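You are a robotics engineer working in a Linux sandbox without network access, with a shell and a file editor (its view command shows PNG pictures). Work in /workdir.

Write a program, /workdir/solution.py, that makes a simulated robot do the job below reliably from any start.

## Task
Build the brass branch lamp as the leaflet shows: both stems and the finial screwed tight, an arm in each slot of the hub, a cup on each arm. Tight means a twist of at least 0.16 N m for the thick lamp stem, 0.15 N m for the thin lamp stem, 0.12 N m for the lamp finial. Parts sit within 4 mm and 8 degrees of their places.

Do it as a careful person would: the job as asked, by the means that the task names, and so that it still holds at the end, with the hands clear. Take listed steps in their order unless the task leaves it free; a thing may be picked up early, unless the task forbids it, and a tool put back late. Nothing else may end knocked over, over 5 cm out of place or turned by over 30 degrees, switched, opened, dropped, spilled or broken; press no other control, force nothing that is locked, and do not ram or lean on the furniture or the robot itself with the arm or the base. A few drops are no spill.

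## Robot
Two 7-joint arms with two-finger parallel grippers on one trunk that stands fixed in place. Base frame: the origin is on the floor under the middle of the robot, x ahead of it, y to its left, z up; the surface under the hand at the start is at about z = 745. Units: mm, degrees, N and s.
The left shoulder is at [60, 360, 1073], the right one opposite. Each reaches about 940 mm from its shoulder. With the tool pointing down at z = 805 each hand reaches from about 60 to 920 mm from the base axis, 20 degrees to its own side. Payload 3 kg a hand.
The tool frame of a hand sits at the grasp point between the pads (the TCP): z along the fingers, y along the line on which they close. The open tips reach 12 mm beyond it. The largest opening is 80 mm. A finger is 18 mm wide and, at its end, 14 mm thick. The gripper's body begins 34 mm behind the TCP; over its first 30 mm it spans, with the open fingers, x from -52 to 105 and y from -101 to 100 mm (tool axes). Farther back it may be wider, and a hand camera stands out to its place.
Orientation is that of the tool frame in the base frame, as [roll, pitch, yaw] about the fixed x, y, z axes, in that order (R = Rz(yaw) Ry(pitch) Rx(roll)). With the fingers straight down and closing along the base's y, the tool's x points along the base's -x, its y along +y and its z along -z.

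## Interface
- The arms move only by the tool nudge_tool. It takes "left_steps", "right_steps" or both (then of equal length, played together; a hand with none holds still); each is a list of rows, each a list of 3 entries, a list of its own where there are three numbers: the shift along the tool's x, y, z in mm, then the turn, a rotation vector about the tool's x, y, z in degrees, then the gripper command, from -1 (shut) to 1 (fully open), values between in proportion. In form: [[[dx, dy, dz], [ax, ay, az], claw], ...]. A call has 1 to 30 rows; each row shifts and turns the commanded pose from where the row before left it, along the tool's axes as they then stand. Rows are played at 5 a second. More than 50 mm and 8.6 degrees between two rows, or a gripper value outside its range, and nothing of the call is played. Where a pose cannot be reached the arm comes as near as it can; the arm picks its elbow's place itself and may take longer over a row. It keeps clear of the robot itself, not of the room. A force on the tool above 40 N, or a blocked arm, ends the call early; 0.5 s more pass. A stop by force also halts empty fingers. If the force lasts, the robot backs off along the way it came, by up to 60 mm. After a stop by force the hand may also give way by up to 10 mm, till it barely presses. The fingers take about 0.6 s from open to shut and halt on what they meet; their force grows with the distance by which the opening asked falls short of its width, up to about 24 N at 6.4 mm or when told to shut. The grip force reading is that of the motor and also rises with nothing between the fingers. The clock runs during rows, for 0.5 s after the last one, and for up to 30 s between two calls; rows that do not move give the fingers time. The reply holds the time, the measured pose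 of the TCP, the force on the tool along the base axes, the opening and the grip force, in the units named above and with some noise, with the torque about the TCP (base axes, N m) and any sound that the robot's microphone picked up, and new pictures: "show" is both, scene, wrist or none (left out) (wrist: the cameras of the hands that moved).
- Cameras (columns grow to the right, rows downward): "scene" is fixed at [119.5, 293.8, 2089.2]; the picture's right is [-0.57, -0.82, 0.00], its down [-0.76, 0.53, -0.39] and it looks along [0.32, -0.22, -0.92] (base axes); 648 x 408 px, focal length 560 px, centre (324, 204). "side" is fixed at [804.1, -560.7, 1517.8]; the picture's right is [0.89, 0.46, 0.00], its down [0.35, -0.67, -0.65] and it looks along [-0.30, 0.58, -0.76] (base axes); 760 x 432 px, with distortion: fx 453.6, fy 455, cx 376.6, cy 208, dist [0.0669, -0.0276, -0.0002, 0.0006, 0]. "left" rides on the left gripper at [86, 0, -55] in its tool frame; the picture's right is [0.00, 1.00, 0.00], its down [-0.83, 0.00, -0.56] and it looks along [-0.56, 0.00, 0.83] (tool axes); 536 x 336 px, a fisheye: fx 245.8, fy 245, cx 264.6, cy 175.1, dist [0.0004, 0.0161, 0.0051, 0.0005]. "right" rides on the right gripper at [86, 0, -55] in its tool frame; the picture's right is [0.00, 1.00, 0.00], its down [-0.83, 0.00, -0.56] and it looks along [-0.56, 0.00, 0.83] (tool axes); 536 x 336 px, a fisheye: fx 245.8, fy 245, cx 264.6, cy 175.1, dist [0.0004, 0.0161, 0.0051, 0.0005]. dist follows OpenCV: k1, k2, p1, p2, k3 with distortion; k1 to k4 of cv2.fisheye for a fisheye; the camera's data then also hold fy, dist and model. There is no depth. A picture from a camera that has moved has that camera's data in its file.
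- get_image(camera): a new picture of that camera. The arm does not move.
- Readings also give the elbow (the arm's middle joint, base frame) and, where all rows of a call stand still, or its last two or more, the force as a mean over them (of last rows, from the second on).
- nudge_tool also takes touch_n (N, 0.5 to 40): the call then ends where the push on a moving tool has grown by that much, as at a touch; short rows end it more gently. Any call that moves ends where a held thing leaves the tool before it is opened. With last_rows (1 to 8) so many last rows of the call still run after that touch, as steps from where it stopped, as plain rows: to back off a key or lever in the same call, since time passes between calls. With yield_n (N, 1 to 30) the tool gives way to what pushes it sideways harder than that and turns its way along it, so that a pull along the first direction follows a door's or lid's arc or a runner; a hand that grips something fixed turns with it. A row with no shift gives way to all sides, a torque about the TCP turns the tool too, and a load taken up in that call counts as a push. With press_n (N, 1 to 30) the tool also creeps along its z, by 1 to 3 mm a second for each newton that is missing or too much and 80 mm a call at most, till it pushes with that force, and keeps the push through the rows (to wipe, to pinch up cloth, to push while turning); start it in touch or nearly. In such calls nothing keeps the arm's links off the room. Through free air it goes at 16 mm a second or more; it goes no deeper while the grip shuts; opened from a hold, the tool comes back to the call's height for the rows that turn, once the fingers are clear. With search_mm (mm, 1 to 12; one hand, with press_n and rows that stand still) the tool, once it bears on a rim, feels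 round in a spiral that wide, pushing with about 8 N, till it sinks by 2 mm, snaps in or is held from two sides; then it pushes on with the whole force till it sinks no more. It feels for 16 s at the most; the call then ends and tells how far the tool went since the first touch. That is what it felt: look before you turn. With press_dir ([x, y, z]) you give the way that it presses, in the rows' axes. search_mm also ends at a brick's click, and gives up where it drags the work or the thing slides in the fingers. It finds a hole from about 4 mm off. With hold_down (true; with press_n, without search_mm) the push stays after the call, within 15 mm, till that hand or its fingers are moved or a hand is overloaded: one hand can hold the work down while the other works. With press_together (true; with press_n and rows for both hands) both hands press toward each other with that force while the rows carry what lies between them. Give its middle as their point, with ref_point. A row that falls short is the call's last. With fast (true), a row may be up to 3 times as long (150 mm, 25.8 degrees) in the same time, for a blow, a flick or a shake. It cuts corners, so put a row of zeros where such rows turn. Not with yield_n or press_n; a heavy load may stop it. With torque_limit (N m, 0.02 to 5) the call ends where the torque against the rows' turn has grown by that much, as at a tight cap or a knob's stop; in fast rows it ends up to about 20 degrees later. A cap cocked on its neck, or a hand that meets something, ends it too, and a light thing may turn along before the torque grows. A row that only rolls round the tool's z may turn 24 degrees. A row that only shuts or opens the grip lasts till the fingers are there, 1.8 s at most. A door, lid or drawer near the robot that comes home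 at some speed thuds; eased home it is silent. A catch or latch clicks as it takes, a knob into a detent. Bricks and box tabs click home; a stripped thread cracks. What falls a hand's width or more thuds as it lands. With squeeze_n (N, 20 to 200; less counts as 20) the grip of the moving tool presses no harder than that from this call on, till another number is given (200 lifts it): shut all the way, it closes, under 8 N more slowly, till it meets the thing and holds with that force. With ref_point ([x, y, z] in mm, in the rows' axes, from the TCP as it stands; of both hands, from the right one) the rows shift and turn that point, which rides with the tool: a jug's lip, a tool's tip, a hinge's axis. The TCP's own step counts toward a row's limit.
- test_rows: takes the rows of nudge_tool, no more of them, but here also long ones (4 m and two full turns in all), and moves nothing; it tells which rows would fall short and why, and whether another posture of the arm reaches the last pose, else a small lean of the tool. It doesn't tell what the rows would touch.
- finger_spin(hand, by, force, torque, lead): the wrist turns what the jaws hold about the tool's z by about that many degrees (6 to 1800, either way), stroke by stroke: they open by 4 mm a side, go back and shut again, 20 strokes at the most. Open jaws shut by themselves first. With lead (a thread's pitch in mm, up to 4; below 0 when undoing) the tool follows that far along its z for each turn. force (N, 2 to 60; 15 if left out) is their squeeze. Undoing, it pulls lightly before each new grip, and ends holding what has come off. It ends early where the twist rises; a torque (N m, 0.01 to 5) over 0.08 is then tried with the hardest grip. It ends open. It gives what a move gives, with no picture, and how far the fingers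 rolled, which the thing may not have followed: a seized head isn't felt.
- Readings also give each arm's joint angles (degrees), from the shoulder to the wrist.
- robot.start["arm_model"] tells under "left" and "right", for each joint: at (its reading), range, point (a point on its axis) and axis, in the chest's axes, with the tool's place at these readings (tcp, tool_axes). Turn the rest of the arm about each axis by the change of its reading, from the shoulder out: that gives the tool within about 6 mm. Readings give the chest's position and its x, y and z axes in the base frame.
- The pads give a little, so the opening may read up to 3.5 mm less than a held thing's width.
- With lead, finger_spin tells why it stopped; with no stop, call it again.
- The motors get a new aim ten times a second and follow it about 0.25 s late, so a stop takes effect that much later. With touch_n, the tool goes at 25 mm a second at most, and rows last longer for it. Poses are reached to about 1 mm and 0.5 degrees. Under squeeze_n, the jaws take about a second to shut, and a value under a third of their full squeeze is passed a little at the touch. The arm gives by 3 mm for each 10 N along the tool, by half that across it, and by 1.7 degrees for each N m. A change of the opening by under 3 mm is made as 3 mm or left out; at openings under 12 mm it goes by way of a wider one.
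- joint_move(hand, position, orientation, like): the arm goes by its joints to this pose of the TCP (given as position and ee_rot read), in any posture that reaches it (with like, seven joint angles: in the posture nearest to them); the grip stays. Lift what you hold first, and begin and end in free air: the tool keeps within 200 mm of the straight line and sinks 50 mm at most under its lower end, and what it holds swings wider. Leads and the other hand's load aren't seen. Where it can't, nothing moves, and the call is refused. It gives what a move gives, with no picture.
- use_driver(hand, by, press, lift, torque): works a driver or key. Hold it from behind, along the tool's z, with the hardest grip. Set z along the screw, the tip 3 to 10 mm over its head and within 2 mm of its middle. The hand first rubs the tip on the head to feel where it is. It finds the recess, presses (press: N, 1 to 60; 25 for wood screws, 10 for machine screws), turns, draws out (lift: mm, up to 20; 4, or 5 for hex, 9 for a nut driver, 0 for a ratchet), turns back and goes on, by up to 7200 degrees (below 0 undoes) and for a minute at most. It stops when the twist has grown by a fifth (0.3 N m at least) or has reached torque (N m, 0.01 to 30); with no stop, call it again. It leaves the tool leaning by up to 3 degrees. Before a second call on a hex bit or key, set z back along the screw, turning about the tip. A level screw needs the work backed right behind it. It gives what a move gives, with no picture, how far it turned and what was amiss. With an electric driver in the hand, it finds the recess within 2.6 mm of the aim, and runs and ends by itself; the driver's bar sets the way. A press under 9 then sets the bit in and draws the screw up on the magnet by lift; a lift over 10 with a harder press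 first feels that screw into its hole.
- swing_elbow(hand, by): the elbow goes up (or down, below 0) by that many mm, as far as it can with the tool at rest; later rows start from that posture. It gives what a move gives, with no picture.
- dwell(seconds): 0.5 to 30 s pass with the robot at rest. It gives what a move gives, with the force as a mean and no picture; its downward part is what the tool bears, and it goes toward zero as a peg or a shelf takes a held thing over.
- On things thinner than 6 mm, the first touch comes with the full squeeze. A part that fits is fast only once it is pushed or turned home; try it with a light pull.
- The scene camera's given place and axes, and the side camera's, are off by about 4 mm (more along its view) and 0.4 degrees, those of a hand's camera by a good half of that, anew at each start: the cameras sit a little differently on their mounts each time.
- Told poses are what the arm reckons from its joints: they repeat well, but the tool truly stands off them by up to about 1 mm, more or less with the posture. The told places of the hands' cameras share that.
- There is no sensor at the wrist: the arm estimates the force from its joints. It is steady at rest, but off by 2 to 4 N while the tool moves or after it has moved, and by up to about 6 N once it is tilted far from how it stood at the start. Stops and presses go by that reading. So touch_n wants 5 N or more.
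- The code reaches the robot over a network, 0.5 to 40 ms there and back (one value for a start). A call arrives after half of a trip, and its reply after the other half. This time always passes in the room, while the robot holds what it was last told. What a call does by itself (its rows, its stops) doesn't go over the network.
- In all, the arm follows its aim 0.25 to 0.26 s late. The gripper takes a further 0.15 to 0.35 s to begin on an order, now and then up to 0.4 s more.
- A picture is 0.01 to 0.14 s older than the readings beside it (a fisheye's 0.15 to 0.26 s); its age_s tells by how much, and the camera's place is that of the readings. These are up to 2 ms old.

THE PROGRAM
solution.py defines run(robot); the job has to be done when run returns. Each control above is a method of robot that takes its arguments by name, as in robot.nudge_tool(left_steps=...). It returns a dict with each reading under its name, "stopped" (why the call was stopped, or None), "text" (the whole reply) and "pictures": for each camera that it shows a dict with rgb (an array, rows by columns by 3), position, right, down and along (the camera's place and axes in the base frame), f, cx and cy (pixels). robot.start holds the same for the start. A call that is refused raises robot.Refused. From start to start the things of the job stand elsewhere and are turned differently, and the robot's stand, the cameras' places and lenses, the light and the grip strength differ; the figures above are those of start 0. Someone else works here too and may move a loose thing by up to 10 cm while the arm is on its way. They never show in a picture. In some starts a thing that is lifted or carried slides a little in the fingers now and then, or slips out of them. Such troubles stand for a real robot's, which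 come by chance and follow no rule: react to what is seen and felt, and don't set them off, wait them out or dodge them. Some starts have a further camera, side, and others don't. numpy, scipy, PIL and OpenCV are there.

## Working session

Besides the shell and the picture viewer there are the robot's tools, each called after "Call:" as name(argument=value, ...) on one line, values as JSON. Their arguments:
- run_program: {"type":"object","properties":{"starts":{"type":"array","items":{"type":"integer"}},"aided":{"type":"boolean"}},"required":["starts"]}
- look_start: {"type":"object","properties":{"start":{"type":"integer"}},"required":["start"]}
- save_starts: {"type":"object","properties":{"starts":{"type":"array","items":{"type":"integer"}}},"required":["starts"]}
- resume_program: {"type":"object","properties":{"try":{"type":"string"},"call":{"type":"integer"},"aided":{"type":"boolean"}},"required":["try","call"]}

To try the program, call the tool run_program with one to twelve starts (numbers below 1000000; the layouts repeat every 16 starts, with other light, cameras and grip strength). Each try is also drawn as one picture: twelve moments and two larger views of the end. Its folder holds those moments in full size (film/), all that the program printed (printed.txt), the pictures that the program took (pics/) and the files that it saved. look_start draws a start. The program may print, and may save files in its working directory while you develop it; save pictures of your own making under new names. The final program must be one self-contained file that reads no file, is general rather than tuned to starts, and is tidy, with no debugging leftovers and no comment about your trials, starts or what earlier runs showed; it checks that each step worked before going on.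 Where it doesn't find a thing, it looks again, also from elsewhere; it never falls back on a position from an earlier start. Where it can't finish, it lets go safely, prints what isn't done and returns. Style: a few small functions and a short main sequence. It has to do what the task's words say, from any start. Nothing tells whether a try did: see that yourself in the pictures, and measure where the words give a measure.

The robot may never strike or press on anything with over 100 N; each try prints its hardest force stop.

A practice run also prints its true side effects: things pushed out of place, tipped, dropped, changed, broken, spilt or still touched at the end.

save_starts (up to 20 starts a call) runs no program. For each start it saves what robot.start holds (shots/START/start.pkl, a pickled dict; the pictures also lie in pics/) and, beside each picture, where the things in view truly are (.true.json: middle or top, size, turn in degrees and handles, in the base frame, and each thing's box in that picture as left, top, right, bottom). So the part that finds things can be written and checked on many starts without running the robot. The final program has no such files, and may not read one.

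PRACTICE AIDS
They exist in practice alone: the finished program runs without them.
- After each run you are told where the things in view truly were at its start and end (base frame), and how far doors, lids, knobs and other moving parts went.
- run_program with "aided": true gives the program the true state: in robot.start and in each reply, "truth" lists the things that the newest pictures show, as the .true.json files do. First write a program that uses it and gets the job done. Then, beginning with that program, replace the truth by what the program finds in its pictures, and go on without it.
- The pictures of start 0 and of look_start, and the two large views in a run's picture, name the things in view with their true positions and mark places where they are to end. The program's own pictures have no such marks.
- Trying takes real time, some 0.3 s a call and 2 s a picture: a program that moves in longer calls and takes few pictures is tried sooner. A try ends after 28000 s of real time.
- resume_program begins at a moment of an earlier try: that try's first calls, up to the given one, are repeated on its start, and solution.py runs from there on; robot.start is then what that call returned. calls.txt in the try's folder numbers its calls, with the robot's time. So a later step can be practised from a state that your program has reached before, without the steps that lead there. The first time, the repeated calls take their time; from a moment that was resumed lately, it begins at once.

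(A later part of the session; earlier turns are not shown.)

View /workdir/v/leaf.png

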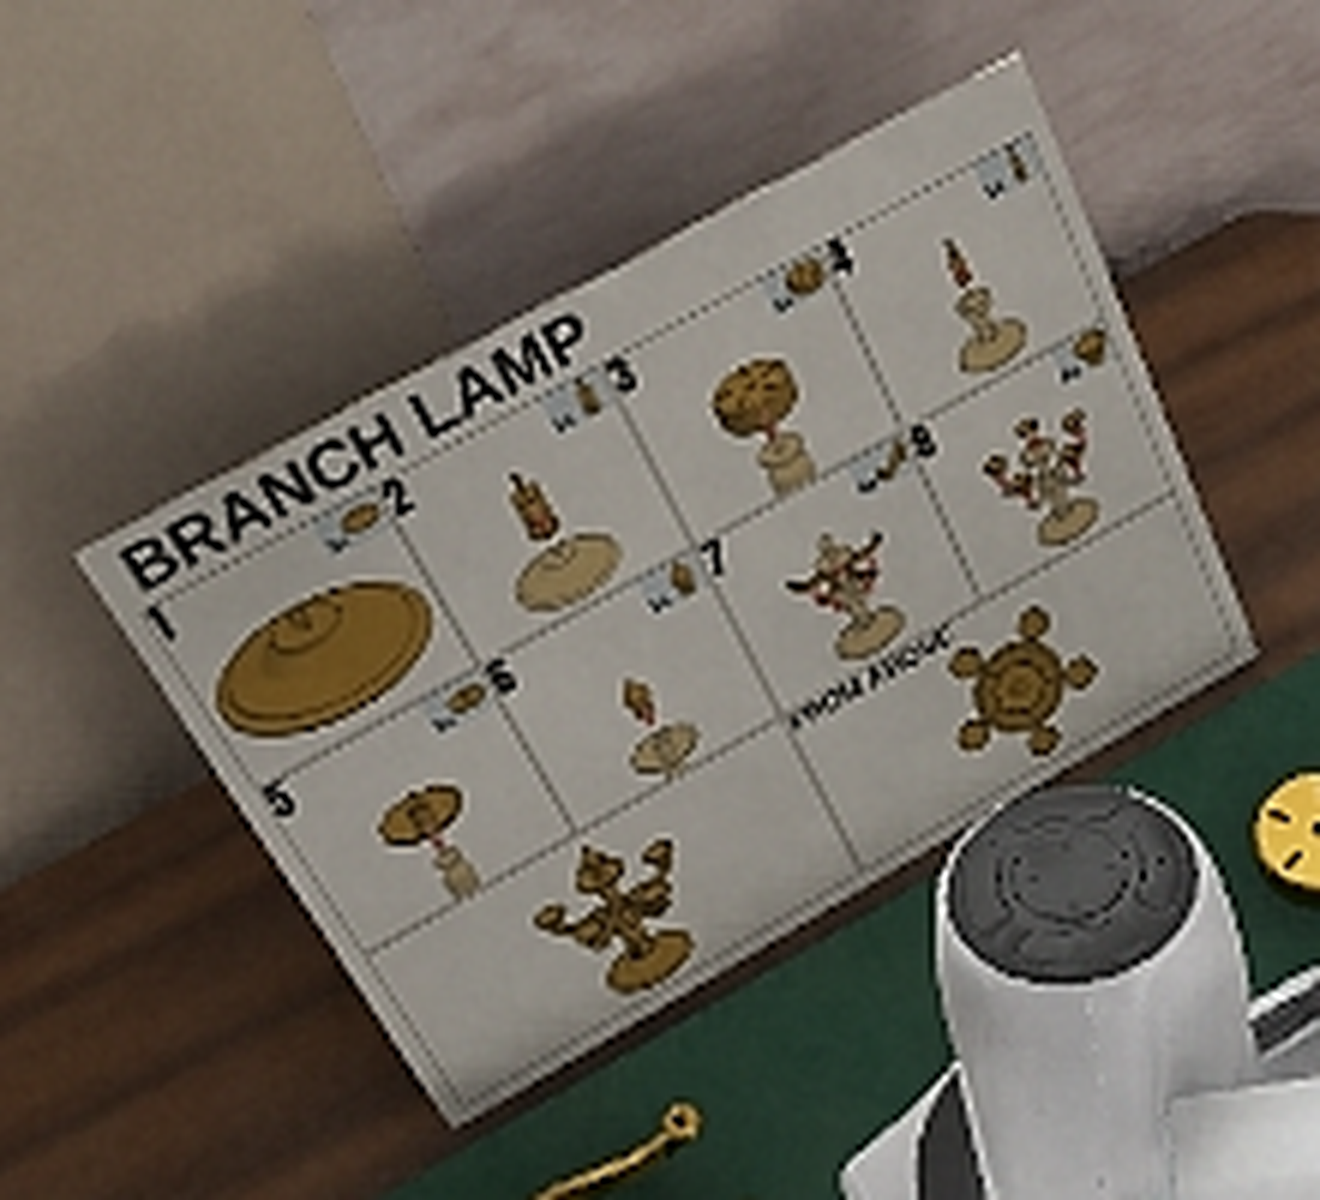

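View /workdir/v/left0.png

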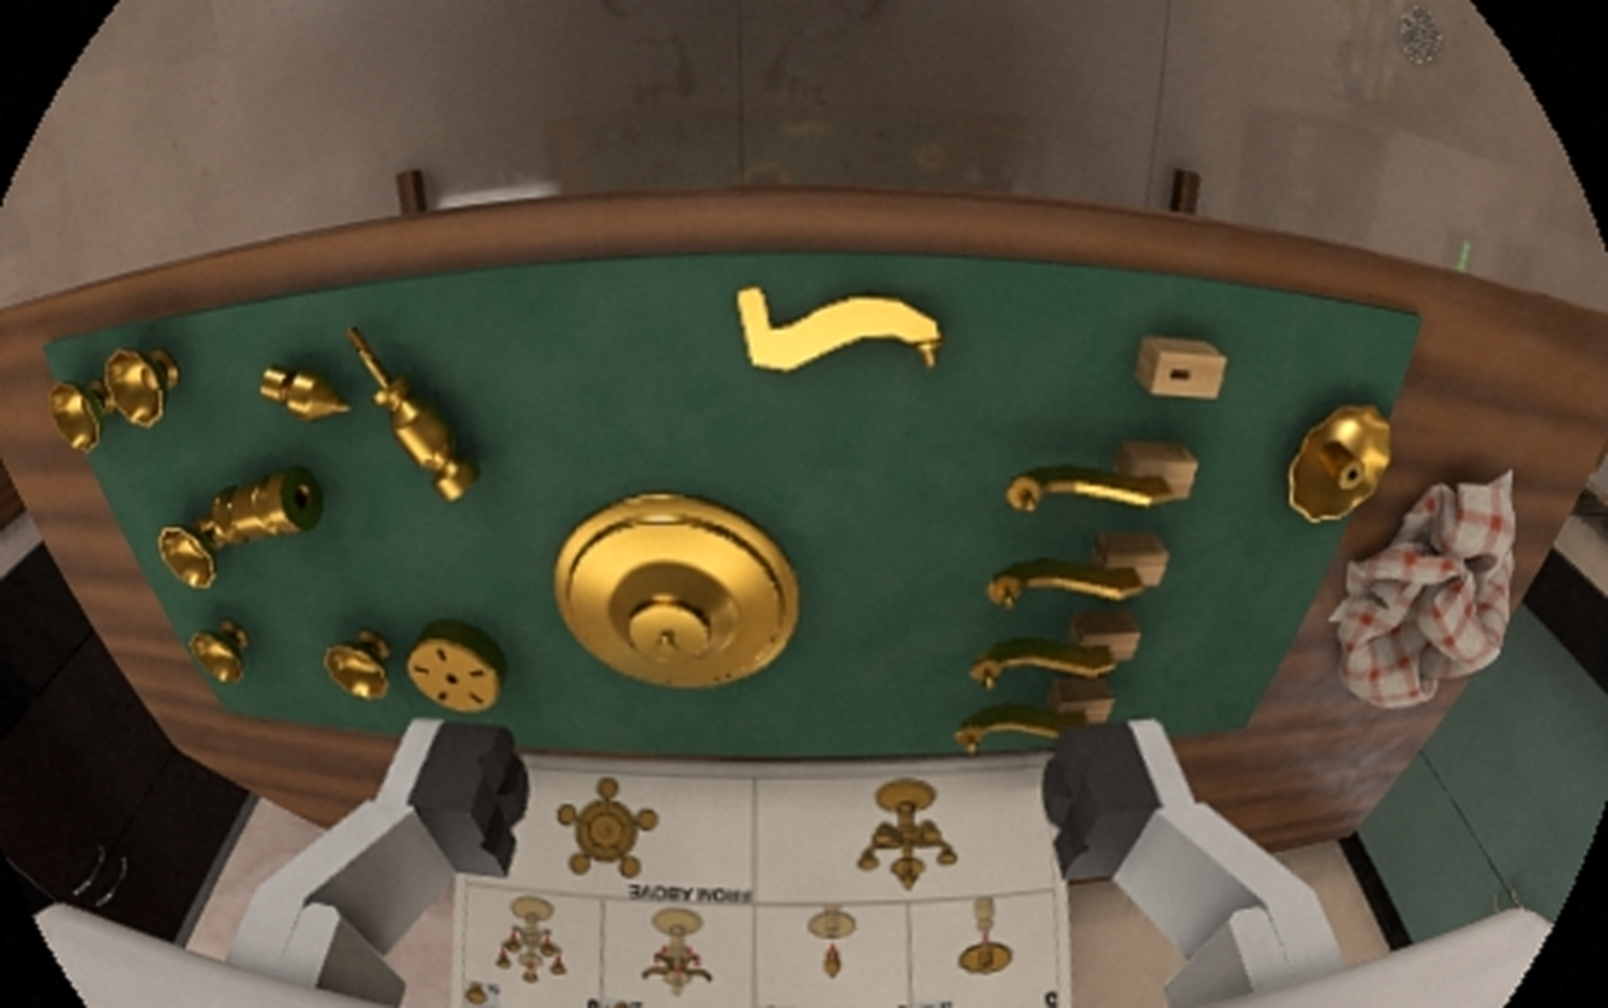

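View /workdir/v/side0.png

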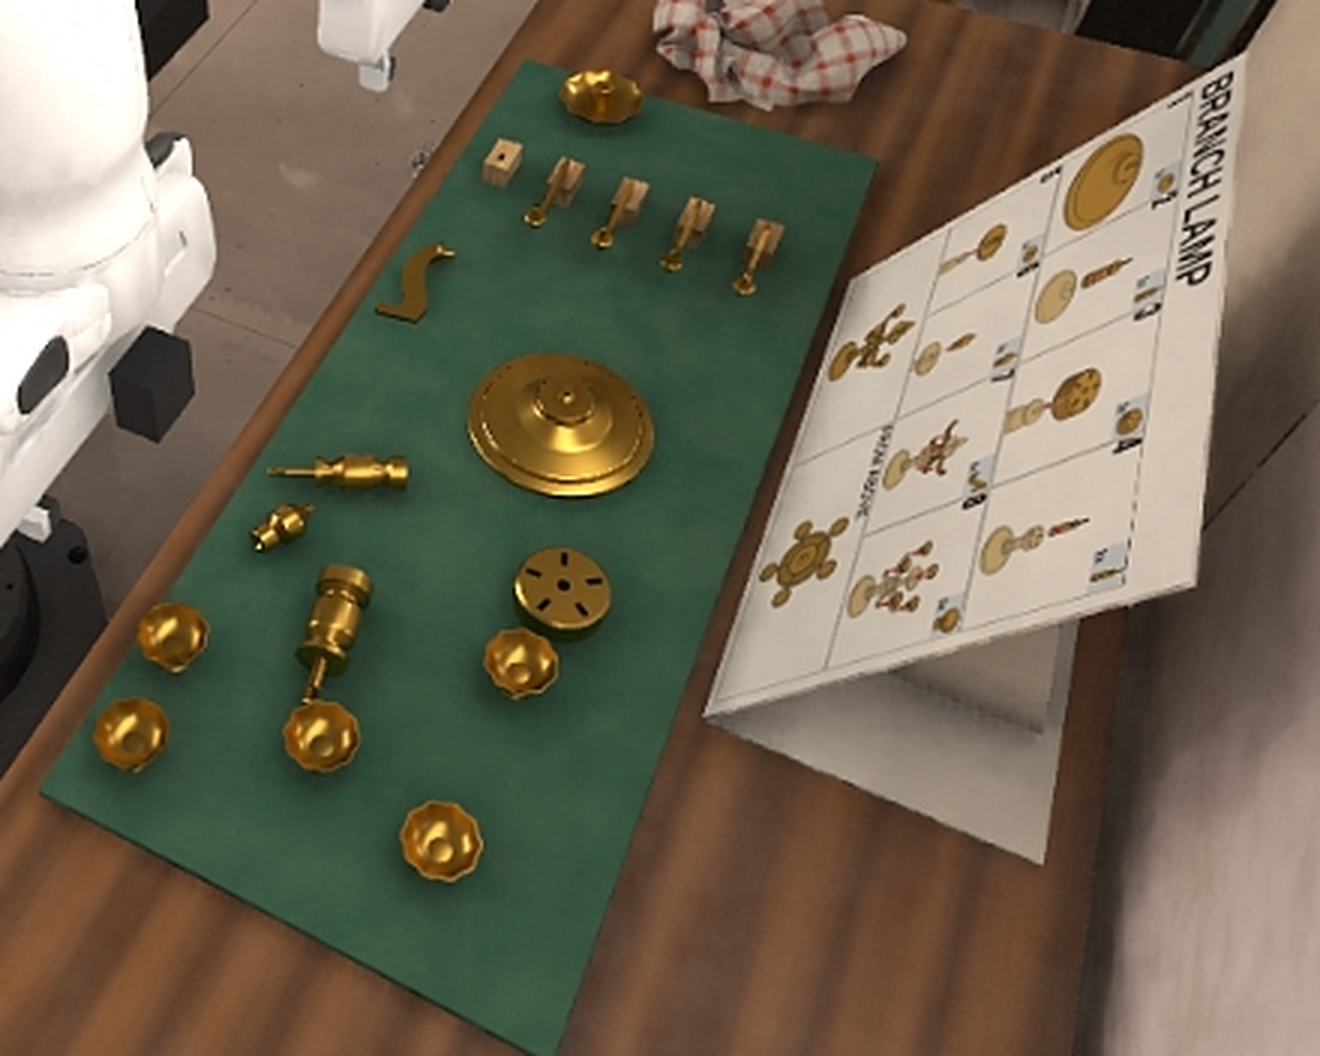

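View /workdir/v/all_scene_0.png

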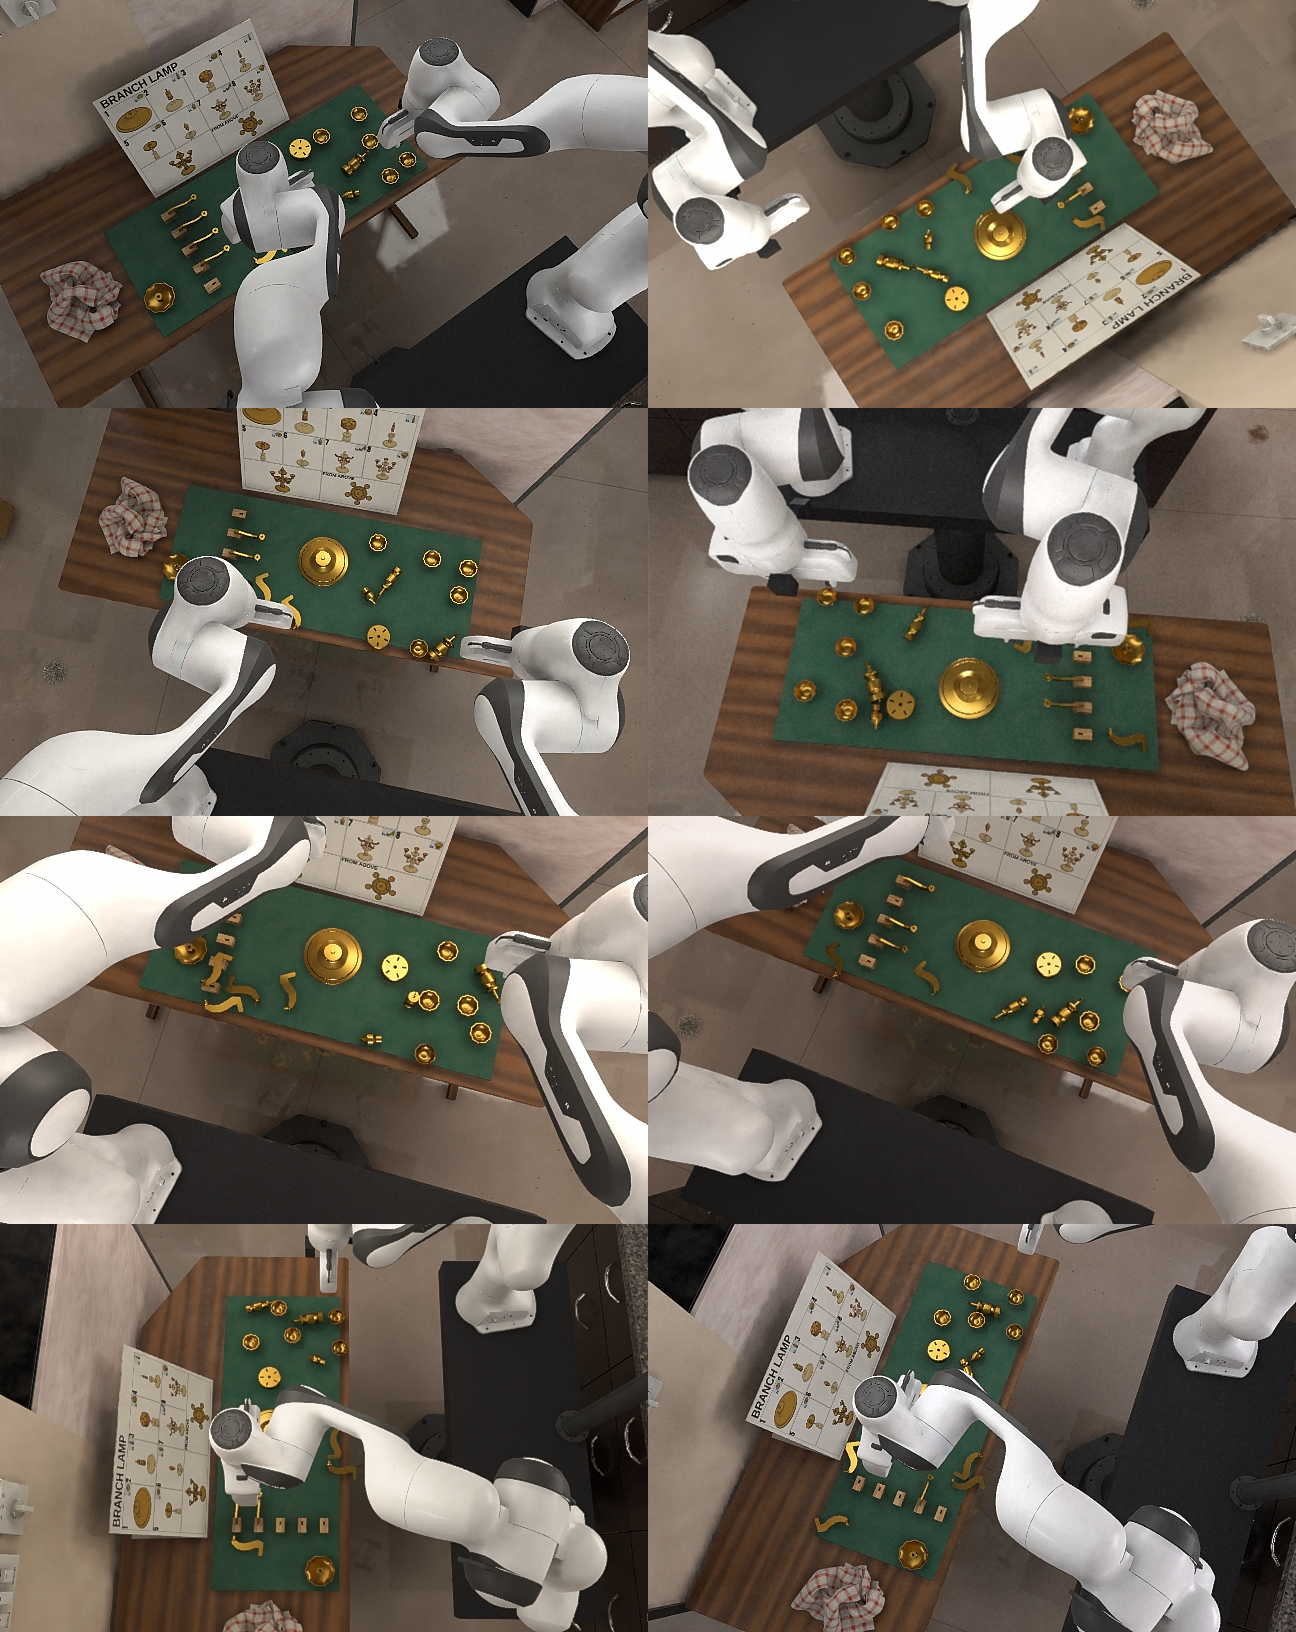

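```bash
cd /workdir; cat > tr.py <<'E'
import json,glob,pickle
def truth(i):
    th={}
    for f in sorted(glob.glob(f'/workdir/shots/{i}/pics/*.true.json')):
        for t in json.load(open(f))['things']:
            th[(t['name'],tuple(t['centre']))]=t
    return [th[k] for k in sorted(th)]
if __name__=='__main__':
  for i in range(16):
    s=pickle.load(open(f'shots/{i}/start.pkl','rb'))
    print('---',i,s['left_position'],s['left_ee_rot'],s['right_position'],s['chest position'],s['chest axes'][0])
    for t in truth(i):
        print('  ',t['name'][:14].ljust(14),[int(x) for x in t['centre']],[int(x) for x in t['size']],int(t['yaw']),t['tilt'],[int(x) for x in t['foot_top_z']],{k:v for k,v in t.items() if k not in('name','centre','size','yaw','tilt','foot_top_z','box')} or '')
E
python3 tr.py
```

```text
--- 0 [526.8, 140.5, 1000.2] [-180.0, 0.0, 180.0] [526.2, -237.1, 997.2] [-0.1, 0.0, 1073.0] [1.0, -0.0002, 0.0]
   green parts bo [671, 79, 759] [800, 320, 28] -90 0 [745, 773] 
   lamp arm       [541, 164, 758] [83, 16, 45] 100 90 [747, 770] 
   lamp arm       [606, 277, 776] [83, 16, 45] -90 2 [752, 799] 
   lamp arm       [661, 277, 776] [83, 16, 45] -90 2 [752, 799] 
   lamp arm       [716, 277, 776] [83, 16, 45] -90 2 [752, 799] 
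   lamp arm       [771, 277, 776] [83, 16, 45] -90 2 [752, 799] 
   lamp finial    [559, -95, 765] [25, 25, 48] 66 92 [752, 779] 
   slotted lamp h [741, -61, 764] [60, 59, 22] -90 0 [753, 775] 
   thick lamp ste [624, -163, 770] [36, 34, 90] 11 90 [753, 787] 
   thin lamp stem [571, -40, 765] [25, 25, 94] -154 90 [753, 778] 
   top dish       [597, 439, 765] [72, 68, 24] -173 0 [753, 777] 
   wick cup       [539, -208, 766] [44, 42, 27] 165 0 [753, 780] 
   wick cup       [551, -275, 766] [44, 42, 27] -159 0 [753, 780] 
   wick cup       [651, -226, 766] [44, 42, 27] 109 0 [753, 780] 
   wick cup       [737, -251, 766] [44, 42, 27] -107 0 [753, 780] 
   wick cup       [737, -127, 766] [44, 42, 27] 16 0 [753, 780] 
--- 1 [645.7, 180.4, 998.0] [180.0, 0.1, -180.0] [443.5, -319.4, 1075.2] [-0.0, -0.0, 1073.2] [1.0, -0.0002, 0.0]
   lamp arm       [520, 75, 756] [83, 16, 45] 17 88 [742, 770] 
   lamp arm       [545, 289, 767] [83, 16, 45] 162 14 [735, 799] 
   lamp arm       [548, 217, 758] [83, 16, 45] -156 90 [747, 770] 
   lamp arm       [716, 277, 776] [83, 16, 45] -90 2 [752, 799] 
   lamp arm       [790, 281, 758] [83, 16, 45] -119 90 [747, 770] 
   lamp finial    [603, -79, 765] [25, 25, 48] 67 92 [750, 780] 
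   lamp foot      [691, 79, 773] [132, 132, 41] -90 0 [753, 794] 
   slotted lamp h [765, -100, 764] [60, 59, 22] -170 0 [753, 775] 
   thick lamp ste [612, -179, 770] [36, 34, 90] 131 90 [753, 787] 
   thin lamp stem [675, -120, 765] [25, 25, 94] -57 90 [751, 780] 
   top dish       [562, 411, 765] [72, 68, 24] 157 0 [753, 777] 
   wick cup       [516, -134, 766] [44, 42, 27] -103 0 [753, 780] 
   wick cup       [529, -271, 766] [44, 42, 27] -35 0 [753, 780] 
   wick cup       [536, -44, 766] [44, 42, 27] 116 0 [753, 780] 
   wick cup       [621, -284, 766] [44, 42, 27] -29 0 [753, 780] 
   wick cup       [744, -269, 766] [44, 42, 27] 166 0 [753, 780] 
--- 2 [486.9, 244.5, 1011.7] [180.0, 0.0, -180.0] [497.2, -263.7, 1031.6] [-0.0, -0.1, 1073.0] [1.0, -0.0002, 0.0]
   green parts bo [671, 129, 759] [800, 320, 28] -90 0 [745, 773] 
   lamp arm       [524, 382, 755] [83, 16, 45] -123 90 [747, 763] 
   lamp arm       [543, 177, 758] [83, 16, 45] -135 90 [747, 770] 
   lamp arm       [586, 261, 758] [83, 16, 45] -147 90 [747, 770] 
   lamp arm       [661, 327, 776] [83, 16, 45] -90 2 [752, 799] 
   lamp arm       [716, 327, 776] [83, 16, 45] -90 2 [752, 799] 
   lamp finial    [622, -6, 765] [25, 25, 48] -130 92 [752, 779] 
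   slotted lamp h [524, -46, 764] [60, 59, 22] -16 0 [753, 775] 
   thick lamp ste [533, -212, 770] [36, 34, 90] 53 89 [752, 788] 
   thin lamp stem [663, -46, 765] [25, 25, 94] 154 90 [753, 778] 
   top dish       [599, 495, 765] [72, 68, 24] -148 0 [753, 777] 
   wick cup       [514, -148, 766] [44, 42, 27] -5 0 [753, 780] 
   wick cup       [666, -225, 766] [44, 42, 27] -86 0 [753, 780] 
   wick cup       [739, -238, 766] [44, 42, 27] 48 0 [753, 780] 
   wick cup       [746, -144, 766] [44, 42, 27] 47 0 [753, 780] 
   wick cup       [761, -1, 766] [44, 42, 27] 45 0 [753, 780] 
--- 3 [577.9, 186.5, 1100.5] [180.0, 0.0, -180.0] [488.4, -207.3, 1050.0] [0.0, -0.1, 1073.0] [1.0, -0.0002, 0.0]
   lamp arm       [418, 435, 755] [83, 16, 45] -92 90 [747, 763] 
   lamp arm       [463, 205, 758] [83, 16, 45] 155 90 [747, 770] 
   lamp arm       [561, 277, 776] [83, 16, 45] -90 2 [752, 799] 
   lamp arm       [616, 277, 776] [83, 16, 45] -90 2 [752, 799] 
   lamp arm       [674, 412, 758] [83, 16, 45] -87 90 [747, 770] 
   lamp finial    [669, -110, 765] [25, 25, 48] 6 92 [752, 779] 
   lamp foot      [591, 79, 773] [132, 132, 41] -90 0 [753, 794] 
   slotted lamp h [641, -61, 764] [60, 59, 22] -90 0 [753, 775] 
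   thick lamp ste [595, -127, 770] [36, 34, 90] -64 90 [753, 787] 
   thin lamp stem [453, -47, 765] [25, 25, 94] 157 90 [753, 778] 
   top dish       [480, 420, 765] [72, 68, 24] -7 0 [753, 777] 
   wick cup       [414, -257, 766] [44, 42, 27] -44 0 [753, 780] 
   wick cup       [429, -170, 766] [44, 42, 27] -45 0 [753, 780] 
   wick cup       [528, -194, 766] [44, 42, 27] -13 0 [753, 780] 
   wick cup       [629, -263, 766] [44, 42, 27] 26 0 [753, 780] 
   wick cup       [662, -170, 766] [44, 42, 27] -21 0 [753, 780] 
--- 4 [658.3, 218.2, 1035.9] [180.0, 0.0, 179.9] [531.4, -259.5, 1088.4] [-0.1, -0.1, 1073.2] [1.0, -0.0002, 0.0]
   lamp arm       [417, 283, 758] [83, 16, 45] 120 90 [747, 769] 
   lamp arm       [462, 246, 758] [83, 16, 45] -95 90 [747, 770] 
   lamp arm       [486, 149, 758] [83, 16, 45] -150 90 [747, 770] 
   lamp arm       [486, 315, 778] [83, 16, 45] 176 90 [766, 790] 
   lamp arm       [634, 333, 774] [83, 16, 45] -40 2 [751, 798] 
   lamp finial    [429, -47, 765] [25, 25, 48] -178 92 [750, 780] 
   lamp leaflet   [839, 113, 878] [420, 193, 265] -91 0 [745, 1010] 
   slotted lamp h [597, -61, 764] [60, 59, 22] 156 0 [753, 775] 
   thick lamp ste [614, -272, 770] [36, 34, 90] -52 90 [753, 787] 
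   thin lamp stem [531, -111, 800] [25, 25, 94] -90 0 [753, 847] 
   top dish       [522, 389, 765] [72, 68, 24] 82 0 [753, 777] 
   wick cup       [426, -167, 766] [44, 42, 27] -157 0 [753, 780] 
   wick cup       [501, -271, 766] [44, 42, 27] -90 0 [753, 780] 
   wick cup       [542, -149, 766] [44, 42, 27] 69 0 [753, 780] 
   wick cup       [553, -232, 766] [44, 42, 27] -76 0 [753, 780] 
   wick cup       [661, -164, 766] [44, 42, 27] 123 0 [753, 780] 
--- 5 [622.3, 253.8, 1084.1] [180.0, 0.0, 180.0] [519.9, -291.6, 1025.2] [0.0, 0.2, 1072.8] [1.0, -0.0002, 0.0]
   lamp arm       [428, 395, 755] [83, 16, 45] -134 90 [747, 763] 
   lamp arm       [468, 168, 758] [83, 16, 45] -114 90 [747, 770] 
   lamp arm       [506, 277, 776] [83, 16, 45] -90 2 [752, 799] 
   lamp arm       [561, 277, 776] [83, 16, 45] -90 2 [752, 799] 
   lamp arm       [671, 277, 776] [83, 16, 45] -90 2 [752, 799] 
   lamp finial    [481, -105, 765] [25, 25, 48] -9 92 [752, 779] 
   lamp foot      [591, 79, 773] [132, 132, 41] -90 0 [753, 794] 
   slotted lamp h [600, -84, 764] [60, 59, 22] -139 0 [753, 775] 
   thick lamp ste [510, -165, 770] [36, 34, 90] 64 90 [753, 787] 
   thin lamp stem [463, -35, 765] [25, 25, 94] 142 90 [753, 778] 
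   top dish       [541, 409, 765] [72, 68, 24] -90 0 [753, 777] 
   wick cup       [420, -146, 766] [44, 42, 27] 34 0 [753, 780] 
   wick cup       [433, -257, 766] [44, 42, 27] -170 0 [753, 780] 
   wick cup       [504, -216, 766] [44, 42, 27] -180 0 [753, 780] 
   wick cup       [625, -272, 766] [44, 42, 27] 94 0 [753, 780] 
   wick cup       [628, -164, 766] [44, 42, 27] 180 0 [753, 780] 
--- 6 [653.0, 152.0, 1032.3] [-180.0, 0.0, 180.0] [496.2, -314.2, 1031.1] [0.1, 0.1, 1072.9] [1.0, -0.0002, 0.0]
   lamp arm       [458, 125, 754] [83, 16, 45] -1 90 [734, 774] 
   lamp arm       [474, 53, 758] [83, 16, 45] -85 90 [747, 770] 
   lamp arm       [666, 227, 776] [83, 16, 45] -90 2 [752, 799] 
   lamp arm       [695, 320, 758] [83, 16, 45] -4 90 [747, 770] 
   lamp arm       [721, 227, 776] [83, 16, 45] -90 2 [752, 799] 
   lamp finial    [525, -177, 765] [25, 25, 48] 56 92 [750, 780] 
   lamp foot      [641, 29, 773] [132, 132, 41] -90 0 [753, 794] 
   slotted lamp h [651, -122, 764] [60, 59, 22] 92 0 [753, 775] 
   thick lamp ste [555, -292, 770] [36, 34, 90] 100 90 [753, 787] 
   thin lamp stem [676, -336, 765] [25, 25, 94] 110 90 [751, 780] 
   top dish       [510, 380, 765] [72, 68, 24] -16 0 [753, 777] 
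   wick cup       [462, -206, 766] [44, 42, 27] 14 0 [753, 780] 
   wick cup       [472, -297, 766] [44, 42, 27] -138 0 [753, 780] 
   wick cup       [591, -241, 766] [44, 42, 27] -90 0 [753, 780] 
   wick cup       [631, -321, 766] [44, 42, 27] -90 0 [753, 780] 
   wick cup       [703, -220, 766] [44, 42, 27] 149 0 [753, 780] 
--- 7 [667.1, 201.7, 1059.1] [180.0, 0.0, -180.0] [554.7, -355.6, 1030.6] [0.1, -0.1, 1073.0] [1.0, -0.0002, 0.0]
   lamp arm       [514, 225, 755] [83, 16, 45] 36 85 [740, 771] 
   lamp arm       [528, 177, 758] [83, 16, 45] -99 90 [747, 770] 
   lamp arm       [606, 277, 776] [83, 16, 45] -90 2 [752, 799] 
   lamp arm       [798, 431, 758] [83, 16, 45] -140 87 [746, 770] 
   lamp arm       [814, 264, 758] [83, 16, 45] 117 90 [747, 770] 
   lamp finial    [609, -101, 765] [25, 25, 48] 141 92 [750, 780] 
   lamp foot      [691, 79, 773] [132, 132, 41] -90 0 [753, 794] 
   slotted lamp h [707, -79, 764] [60, 59, 22] 45 0 [753, 775] 
   thick lamp ste [637, -234, 770] [36, 34, 90] 91 90 [753, 787] 
   thin lamp stem [605, -42, 765] [25, 25, 94] 45 90 [751, 780] 
   top dish       [578, 436, 765] [72, 68, 24] 50 0 [753, 777] 
   wick cup       [535, -194, 766] [44, 42, 27] 92 0 [753, 780] 
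   wick cup       [564, -288, 766] [44, 42, 27] 163 0 [753, 780] 
   wick cup       [641, -191, 766] [44, 42, 27] -90 0 [753, 780] 
   wick cup       [689, -289, 766] [44, 42, 27] -6 0 [753, 780] 
   wick cup       [729, -166, 766] [44, 42, 27] -25 0 [753, 780] 
--- 8 [520.3, 159.3, 1040.1] [-180.0, 0.0, -180.0] [576.6, -382.5, 1049.2] [0.1, 0.2, 1073.0] [1.0, -0.0002, 0.0]
   lamp arm       [465, 149, 756] [83, 16, 45] 46 83 [740, 771] 
   lamp arm       [487, 117, 757] [83, 16, 45] 44 78 [743, 771] 
   lamp arm       [517, 7, 758] [83, 16, 45] 171 90 [747, 770] 
   lamp arm       [721, 227, 776] [83, 16, 45] -90 2 [752, 799] 
   lamp arm       [739, 364, 758] [83, 16, 45] -91 90 [747, 770] 
   lamp finial    [580, -225, 765] [25, 25, 48] 82 92 [750, 780] 
   lamp foot      [641, 29, 773] [132, 132, 41] -90 0 [753, 794] 
   slotted lamp h [705, -218, 764] [60, 59, 22] -171 0 [753, 775] 
   thick lamp ste [521, -101, 798] [36, 34, 90] -90 0 [753, 843] 
   thin lamp stem [673, -346, 765] [25, 25, 94] 0 90 [751, 780] 
   top dish       [539, 379, 765] [72, 68, 24] -36 0 [753, 777] 
   wick cup       [462, -162, 766] [44, 42, 27] -106 0 [753, 780] 
   wick cup       [471, -231, 766] [44, 42, 27] -87 0 [753, 780] 
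   wick cup       [504, -332, 766] [44, 42, 27] 49 0 [753, 780] 
   wick cup       [554, -148, 766] [44, 42, 27] -20 0 [753, 780] 
   wick cup       [631, -321, 766] [44, 42, 27] -90 0 [753, 780] 
--- 9 [479.6, 71.7, 1033.8] [-180.0, 0.0, 180.0] [539.5, -344.4, 1031.8] [-0.0, 0.0, 1072.9] [1.0, 0.0, 0.0]
   green parts bo [671, -21, 759] [800, 320, 28] -90 0 [745, 773] 
   lamp arm       [532, 168, 758] [83, 16, 45] 127 90 [747, 770] 
   lamp arm       [606, 177, 776] [83, 16, 45] -90 2 [752, 799] 
   lamp arm       [661, 177, 776] [83, 16, 45] -90 2 [752, 799] 
   lamp arm       [716, 177, 776] [83, 16, 45] -90 2 [752, 799] 
   lamp arm       [771, 177, 776] [83, 16, 45] -90 2 [752, 799] 
   lamp finial    [757, -300, 765] [25, 25, 48] -148 92 [752, 779] 
   slotted lamp h [741, -142, 764] [60, 59, 22] -31 0 [753, 775] 
   thick lamp ste [571, -151, 798] [36, 34, 90] -90 0 [753, 843] 
   thin lamp stem [603, -391, 765] [25, 25, 94] 171 90 [753, 778] 
   top dish       [627, 337, 765] [72, 68, 24] -179 0 [753, 777] 
   wick cup       [549, -309, 766] [44, 42, 27] 79 0 [753, 780] 
   wick cup       [618, -142, 766] [44, 42, 27] 170 0 [753, 780] 
   wick cup       [622, -287, 766] [44, 42, 27] -107 0 [753, 780] 
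   wick cup       [721, -291, 766] [44, 42, 27] -90 0 [753, 780] 
   wick cup       [762, -351, 766] [44, 42, 27] -88 0 [753, 780] 
--- 10 [482.6, 48.2, 1030.5] [-179.9, 0.0, -180.0] [529.5, -355.6, 1048.5] [0.1, 0.0, 1073.0] [1.0, 0.0, 0.0]
   lamp arm       [451, 227, 776] [83, 16, 45] -90 2 [752, 799] 
   lamp arm       [460, 110, 758] [83, 16, 45] 170 90 [747, 770] 
   lamp arm       [524, 290, 758] [83, 16, 45] -46 90 [747, 770] 
   lamp arm       [616, 227, 776] [83, 16, 45] -90 2 [752, 799] 
   lamp arm       [702, 301, 758] [83, 16, 45] -96 90 [747, 770] 
   lamp finial    [638, -222, 765] [25, 25, 48] 176 92 [752, 779] 
   lamp foot      [591, 29, 773] [132, 132, 41] -90 0 [753, 794] 
   slotted lamp h [603, -135, 764] [60, 59, 22] -81 0 [753, 775] 
   thick lamp ste [453, -202, 770] [36, 34, 90] -70 90 [753, 787] 
   thin lamp stem [605, -274, 765] [25, 25, 94] 6 90 [753, 778] 
   top dish       [506, 379, 765] [72, 68, 24] 86 0 [753, 777] 
   wick cup       [415, -299, 766] [44, 42, 27] 100 0 [753, 780] 
   wick cup       [501, -321, 766] [44, 42, 27] -90 0 [753, 780] 
   wick cup       [518, -99, 766] [44, 42, 27] 179 0 [753, 780] 
   wick cup       [541, -241, 766] [44, 42, 27] -90 0 [753, 780] 
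   wick cup       [670, -284, 766] [44, 42, 27] -155 0 [753, 780] 
--- 11 [606.8, 116.8, 996.9] [180.0, 0.0, -180.0] [448.5, -330.7, 1050.0] [0.1, -0.2, 1072.9] [1.0, 0.0, 0.0]
   lamp arm       [513, 274, 756] [83, 16, 45] 84 70 [739, 772] 
   lamp arm       [518, 143, 756] [83, 16, 45] -4 91 [742, 770] 
   lamp arm       [540, 214, 767] [83, 16, 45] -133 14 [735, 799] 
   lamp arm       [716, 227, 776] [83, 16, 45] -90 2 [752, 799] 
   lamp arm       [771, 227, 776] [83, 16, 45] -90 2 [752, 799] 
   lamp finial    [612, -92, 765] [25, 25, 48] 39 92 [750, 780] 
   lamp foot      [691, 29, 773] [132, 132, 41] -90 0 [753, 794] 
   slotted lamp h [718, -152, 764] [60, 59, 22] -67 0 [753, 775] 
   thick lamp ste [571, -101, 798] [36, 34, 90] -90 0 [753, 843] 
   thin lamp stem [631, -161, 800] [25, 25, 94] -90 0 [753, 847] 
   top dish       [596, 366, 765] [72, 68, 24] -111 0 [753, 777] 
   wick cup       [523, -169, 766] [44, 42, 27] 80 0 [753, 780] 
   wick cup       [567, -323, 766] [44, 42, 27] 65 0 [753, 780] 
   wick cup       [654, -304, 766] [44, 42, 27] -161 0 [753, 780] 
   wick cup       [752, -315, 766] [44, 42, 27] 125 0 [753, 780] 
   wick cup       [762, -234, 766] [44, 42, 27] -127 0 [753, 780] 
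--- 12 [637.3, 255.5, 1088.6] [-180.0, 0.0, -180.0] [496.0, -217.9, 1033.7] [0.0, 0.1, 1073.1] [1.0, -0.0002, 0.0]
   lamp arm       [424, 320, 757] [83, 16, 45] -25 94 [742, 772] 
   lamp arm       [459, 142, 758] [83, 16, 45] -123 90 [747, 770] 
   lamp arm       [561, 327, 776] [83, 16, 45] -90 2 [752, 799] 
   lamp arm       [616, 327, 776] [83, 16, 45] -90 2 [752, 799] 
   lamp arm       [690, 358, 767] [83, 16, 45] -125 14 [735, 799] 
   lamp finial    [444, -73, 765] [25, 25, 48] 37 92 [750, 780] 
   lamp leaflet   [841, 193, 878] [420, 193, 265] -89 0 [745, 1010] 
   slotted lamp h [592, -41, 764] [60, 59, 22] 166 0 [753, 775] 
   thick lamp ste [475, 0, 770] [36, 34, 90] 66 90 [753, 787] 
   thin lamp stem [674, -64, 765] [25, 25, 94] 12 90 [751, 780] 
   top dish       [524, 452, 765] [72, 68, 24] -154 0 [753, 777] 
   wick cup       [417, -212, 766] [44, 42, 27] -157 0 [753, 780] 
   wick cup       [499, -233, 766] [44, 42, 27] 134 0 [753, 780] 
   wick cup       [540, -160, 766] [44, 42, 27] 67 0 [753, 780] 
   wick cup       [630, -153, 766] [44, 42, 27] -54 0 [753, 780] 
   wick cup       [667, -230, 766] [44, 42, 27] 128 0 [753, 780] 
--- 13 [581.4, 182.6, 1028.0] [180.0, 0.0, 180.0] [627.3, -292.2, 1065.5] [0.1, 0.0, 1073.1] [1.0, -0.0002, 0.0]
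   lamp arm       [476, 140, 758] [83, 16, 45] -51 99 [741, 775] 
   lamp arm       [489, 466, 758] [83, 16, 45] -56 90 [747, 770] 
   lamp arm       [536, 207, 758] [83, 16, 45] 162 90 [747, 770] 
   lamp arm       [565, 324, 758] [83, 16, 45] 67 90 [747, 770] 
   lamp arm       [693, 386, 758] [83, 16, 45] -65 90 [747, 770] 
   lamp finial    [634, -213, 765] [25, 25, 48] -167 92 [752, 779] 
   lamp foot      [641, 129, 773] [132, 132, 41] -90 0 [753, 794] 
   slotted lamp h [625, -1, 764] [60, 59, 22] -25 0 [753, 775] 
   thick lamp ste [497, 7, 770] [36, 34, 90] 160 90 [753, 787] 
   thin lamp stem [546, -56, 765] [25, 25, 94] 61 90 [753, 778] 
   top dish       [557, 472, 765] [72, 68, 24] 73 0 [753, 777] 
   wick cup       [465, -127, 766] [44, 42, 27] -1 0 [753, 780] 
   wick cup       [546, -195, 766] [44, 42, 27] -109 0 [753, 780] 
   wick cup       [591, -141, 766] [44, 42, 27] -90 0 [753, 780] 
   wick cup       [692, -226, 766] [44, 42, 27] -98 0 [753, 780] 
   wick cup       [703, -96, 766] [44, 42, 27] -131 0 [753, 780] 
--- 14 [571.0, 245.5, 1053.0] [180.0, 0.0, 180.0] [590.7, -302.8, 1023.8] [0.2, 0.0, 1073.1] [1.0, -0.0002, 0.0]
   lamp arm       [417, 132, 757] [83, 16, 45] -57 105 [736, 779] 
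   lamp arm       [420, 213, 767] [83, 16, 45] 97 14 [735, 799] 
   lamp arm       [518, 279, 758] [83, 16, 45] 9 90 [747, 770] 
   lamp arm       [616, 277, 776] [83, 16, 45] -90 2 [752, 799] 
   lamp arm       [671, 277, 776] [83, 16, 45] -90 2 [752, 799] 
   lamp finial    [664, -270, 765] [25, 25, 48] 172 92 [752, 779] 
   lamp foot      [591, 79, 773] [132, 132, 41] -90 0 [753, 794] 
   slotted lamp h [663, -46, 764] [60, 59, 22] -65 0 [753, 775] 
   thick lamp ste [516, -38, 770] [36, 34, 90] -121 90 [753, 787] 
   thin lamp stem [593, -110, 765] [25, 25, 94] 38 90 [753, 778] 
   top dish       [527, 398, 765] [72, 68, 24] -27 0 [753, 777] 
   wick cup       [440, -201, 766] [44, 42, 27] -179 0 [753, 780] 
   wick cup       [475, -290, 766] [44, 42, 27] 127 0 [753, 780] 
   wick cup       [574, -178, 766] [44, 42, 27] 53 0 [753, 780] 
   wick cup       [581, -271, 766] [44, 42, 27] -90 0 [753, 780] 
   wick cup       [659, -179, 766] [44, 42, 27] 45 0 [753, 780] 
--- 15 [480.1, 70.1, 1024.5] [-180.0, 0.0, -180.0] [489.6, -267.1, 1050.2] [-0.2, 0.1, 1073.1] [1.0, -0.0002, 0.0]
   lamp arm       [468, 116, 756] [83, 16, 45] -27 95 [740, 773] 
   lamp arm       [479, 161, 758] [83, 16, 45] 134 90 [747, 770] 
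   lamp arm       [556, 227, 776] [83, 16, 45] -90 2 [752, 799] 
   lamp arm       [611, 227, 776] [83, 16, 45] -90 2 [752, 799] 
   lamp arm       [688, 289, 758] [83, 16, 45] 107 90 [747, 770] 
   lamp finial    [472, -276, 765] [25, 25, 48] 104 92 [750, 780] 
   lamp foot      [641, 29, 773] [132, 132, 41] -90 0 [753, 794] 
   slotted lamp h [585, -103, 764] [60, 59, 22] 3 0 [753, 775] 
   thick lamp ste [518, -178, 770] [36, 34, 90] 127 90 [753, 787] 
   thin lamp stem [628, -245, 765] [25, 25, 94] 130 90 [751, 780] 
   top dish       [591, 359, 765] [72, 68, 24] -90 0 [753, 777] 
   wick cup       [470, -339, 766] [44, 42, 27] 165 0 [753, 780] 
   wick cup       [597, -183, 766] [44, 42, 27] -97 0 [753, 780] 
   wick cup       [687, -323, 766] [44, 42, 27] 55 0 [753, 780] 
   wick cup       [696, -239, 766] [44, 42, 27] -109 0 [753, 780] 
   wick cup       [710, -164, 766] [44, 42, 27] -8 0 [753, 780] 
```

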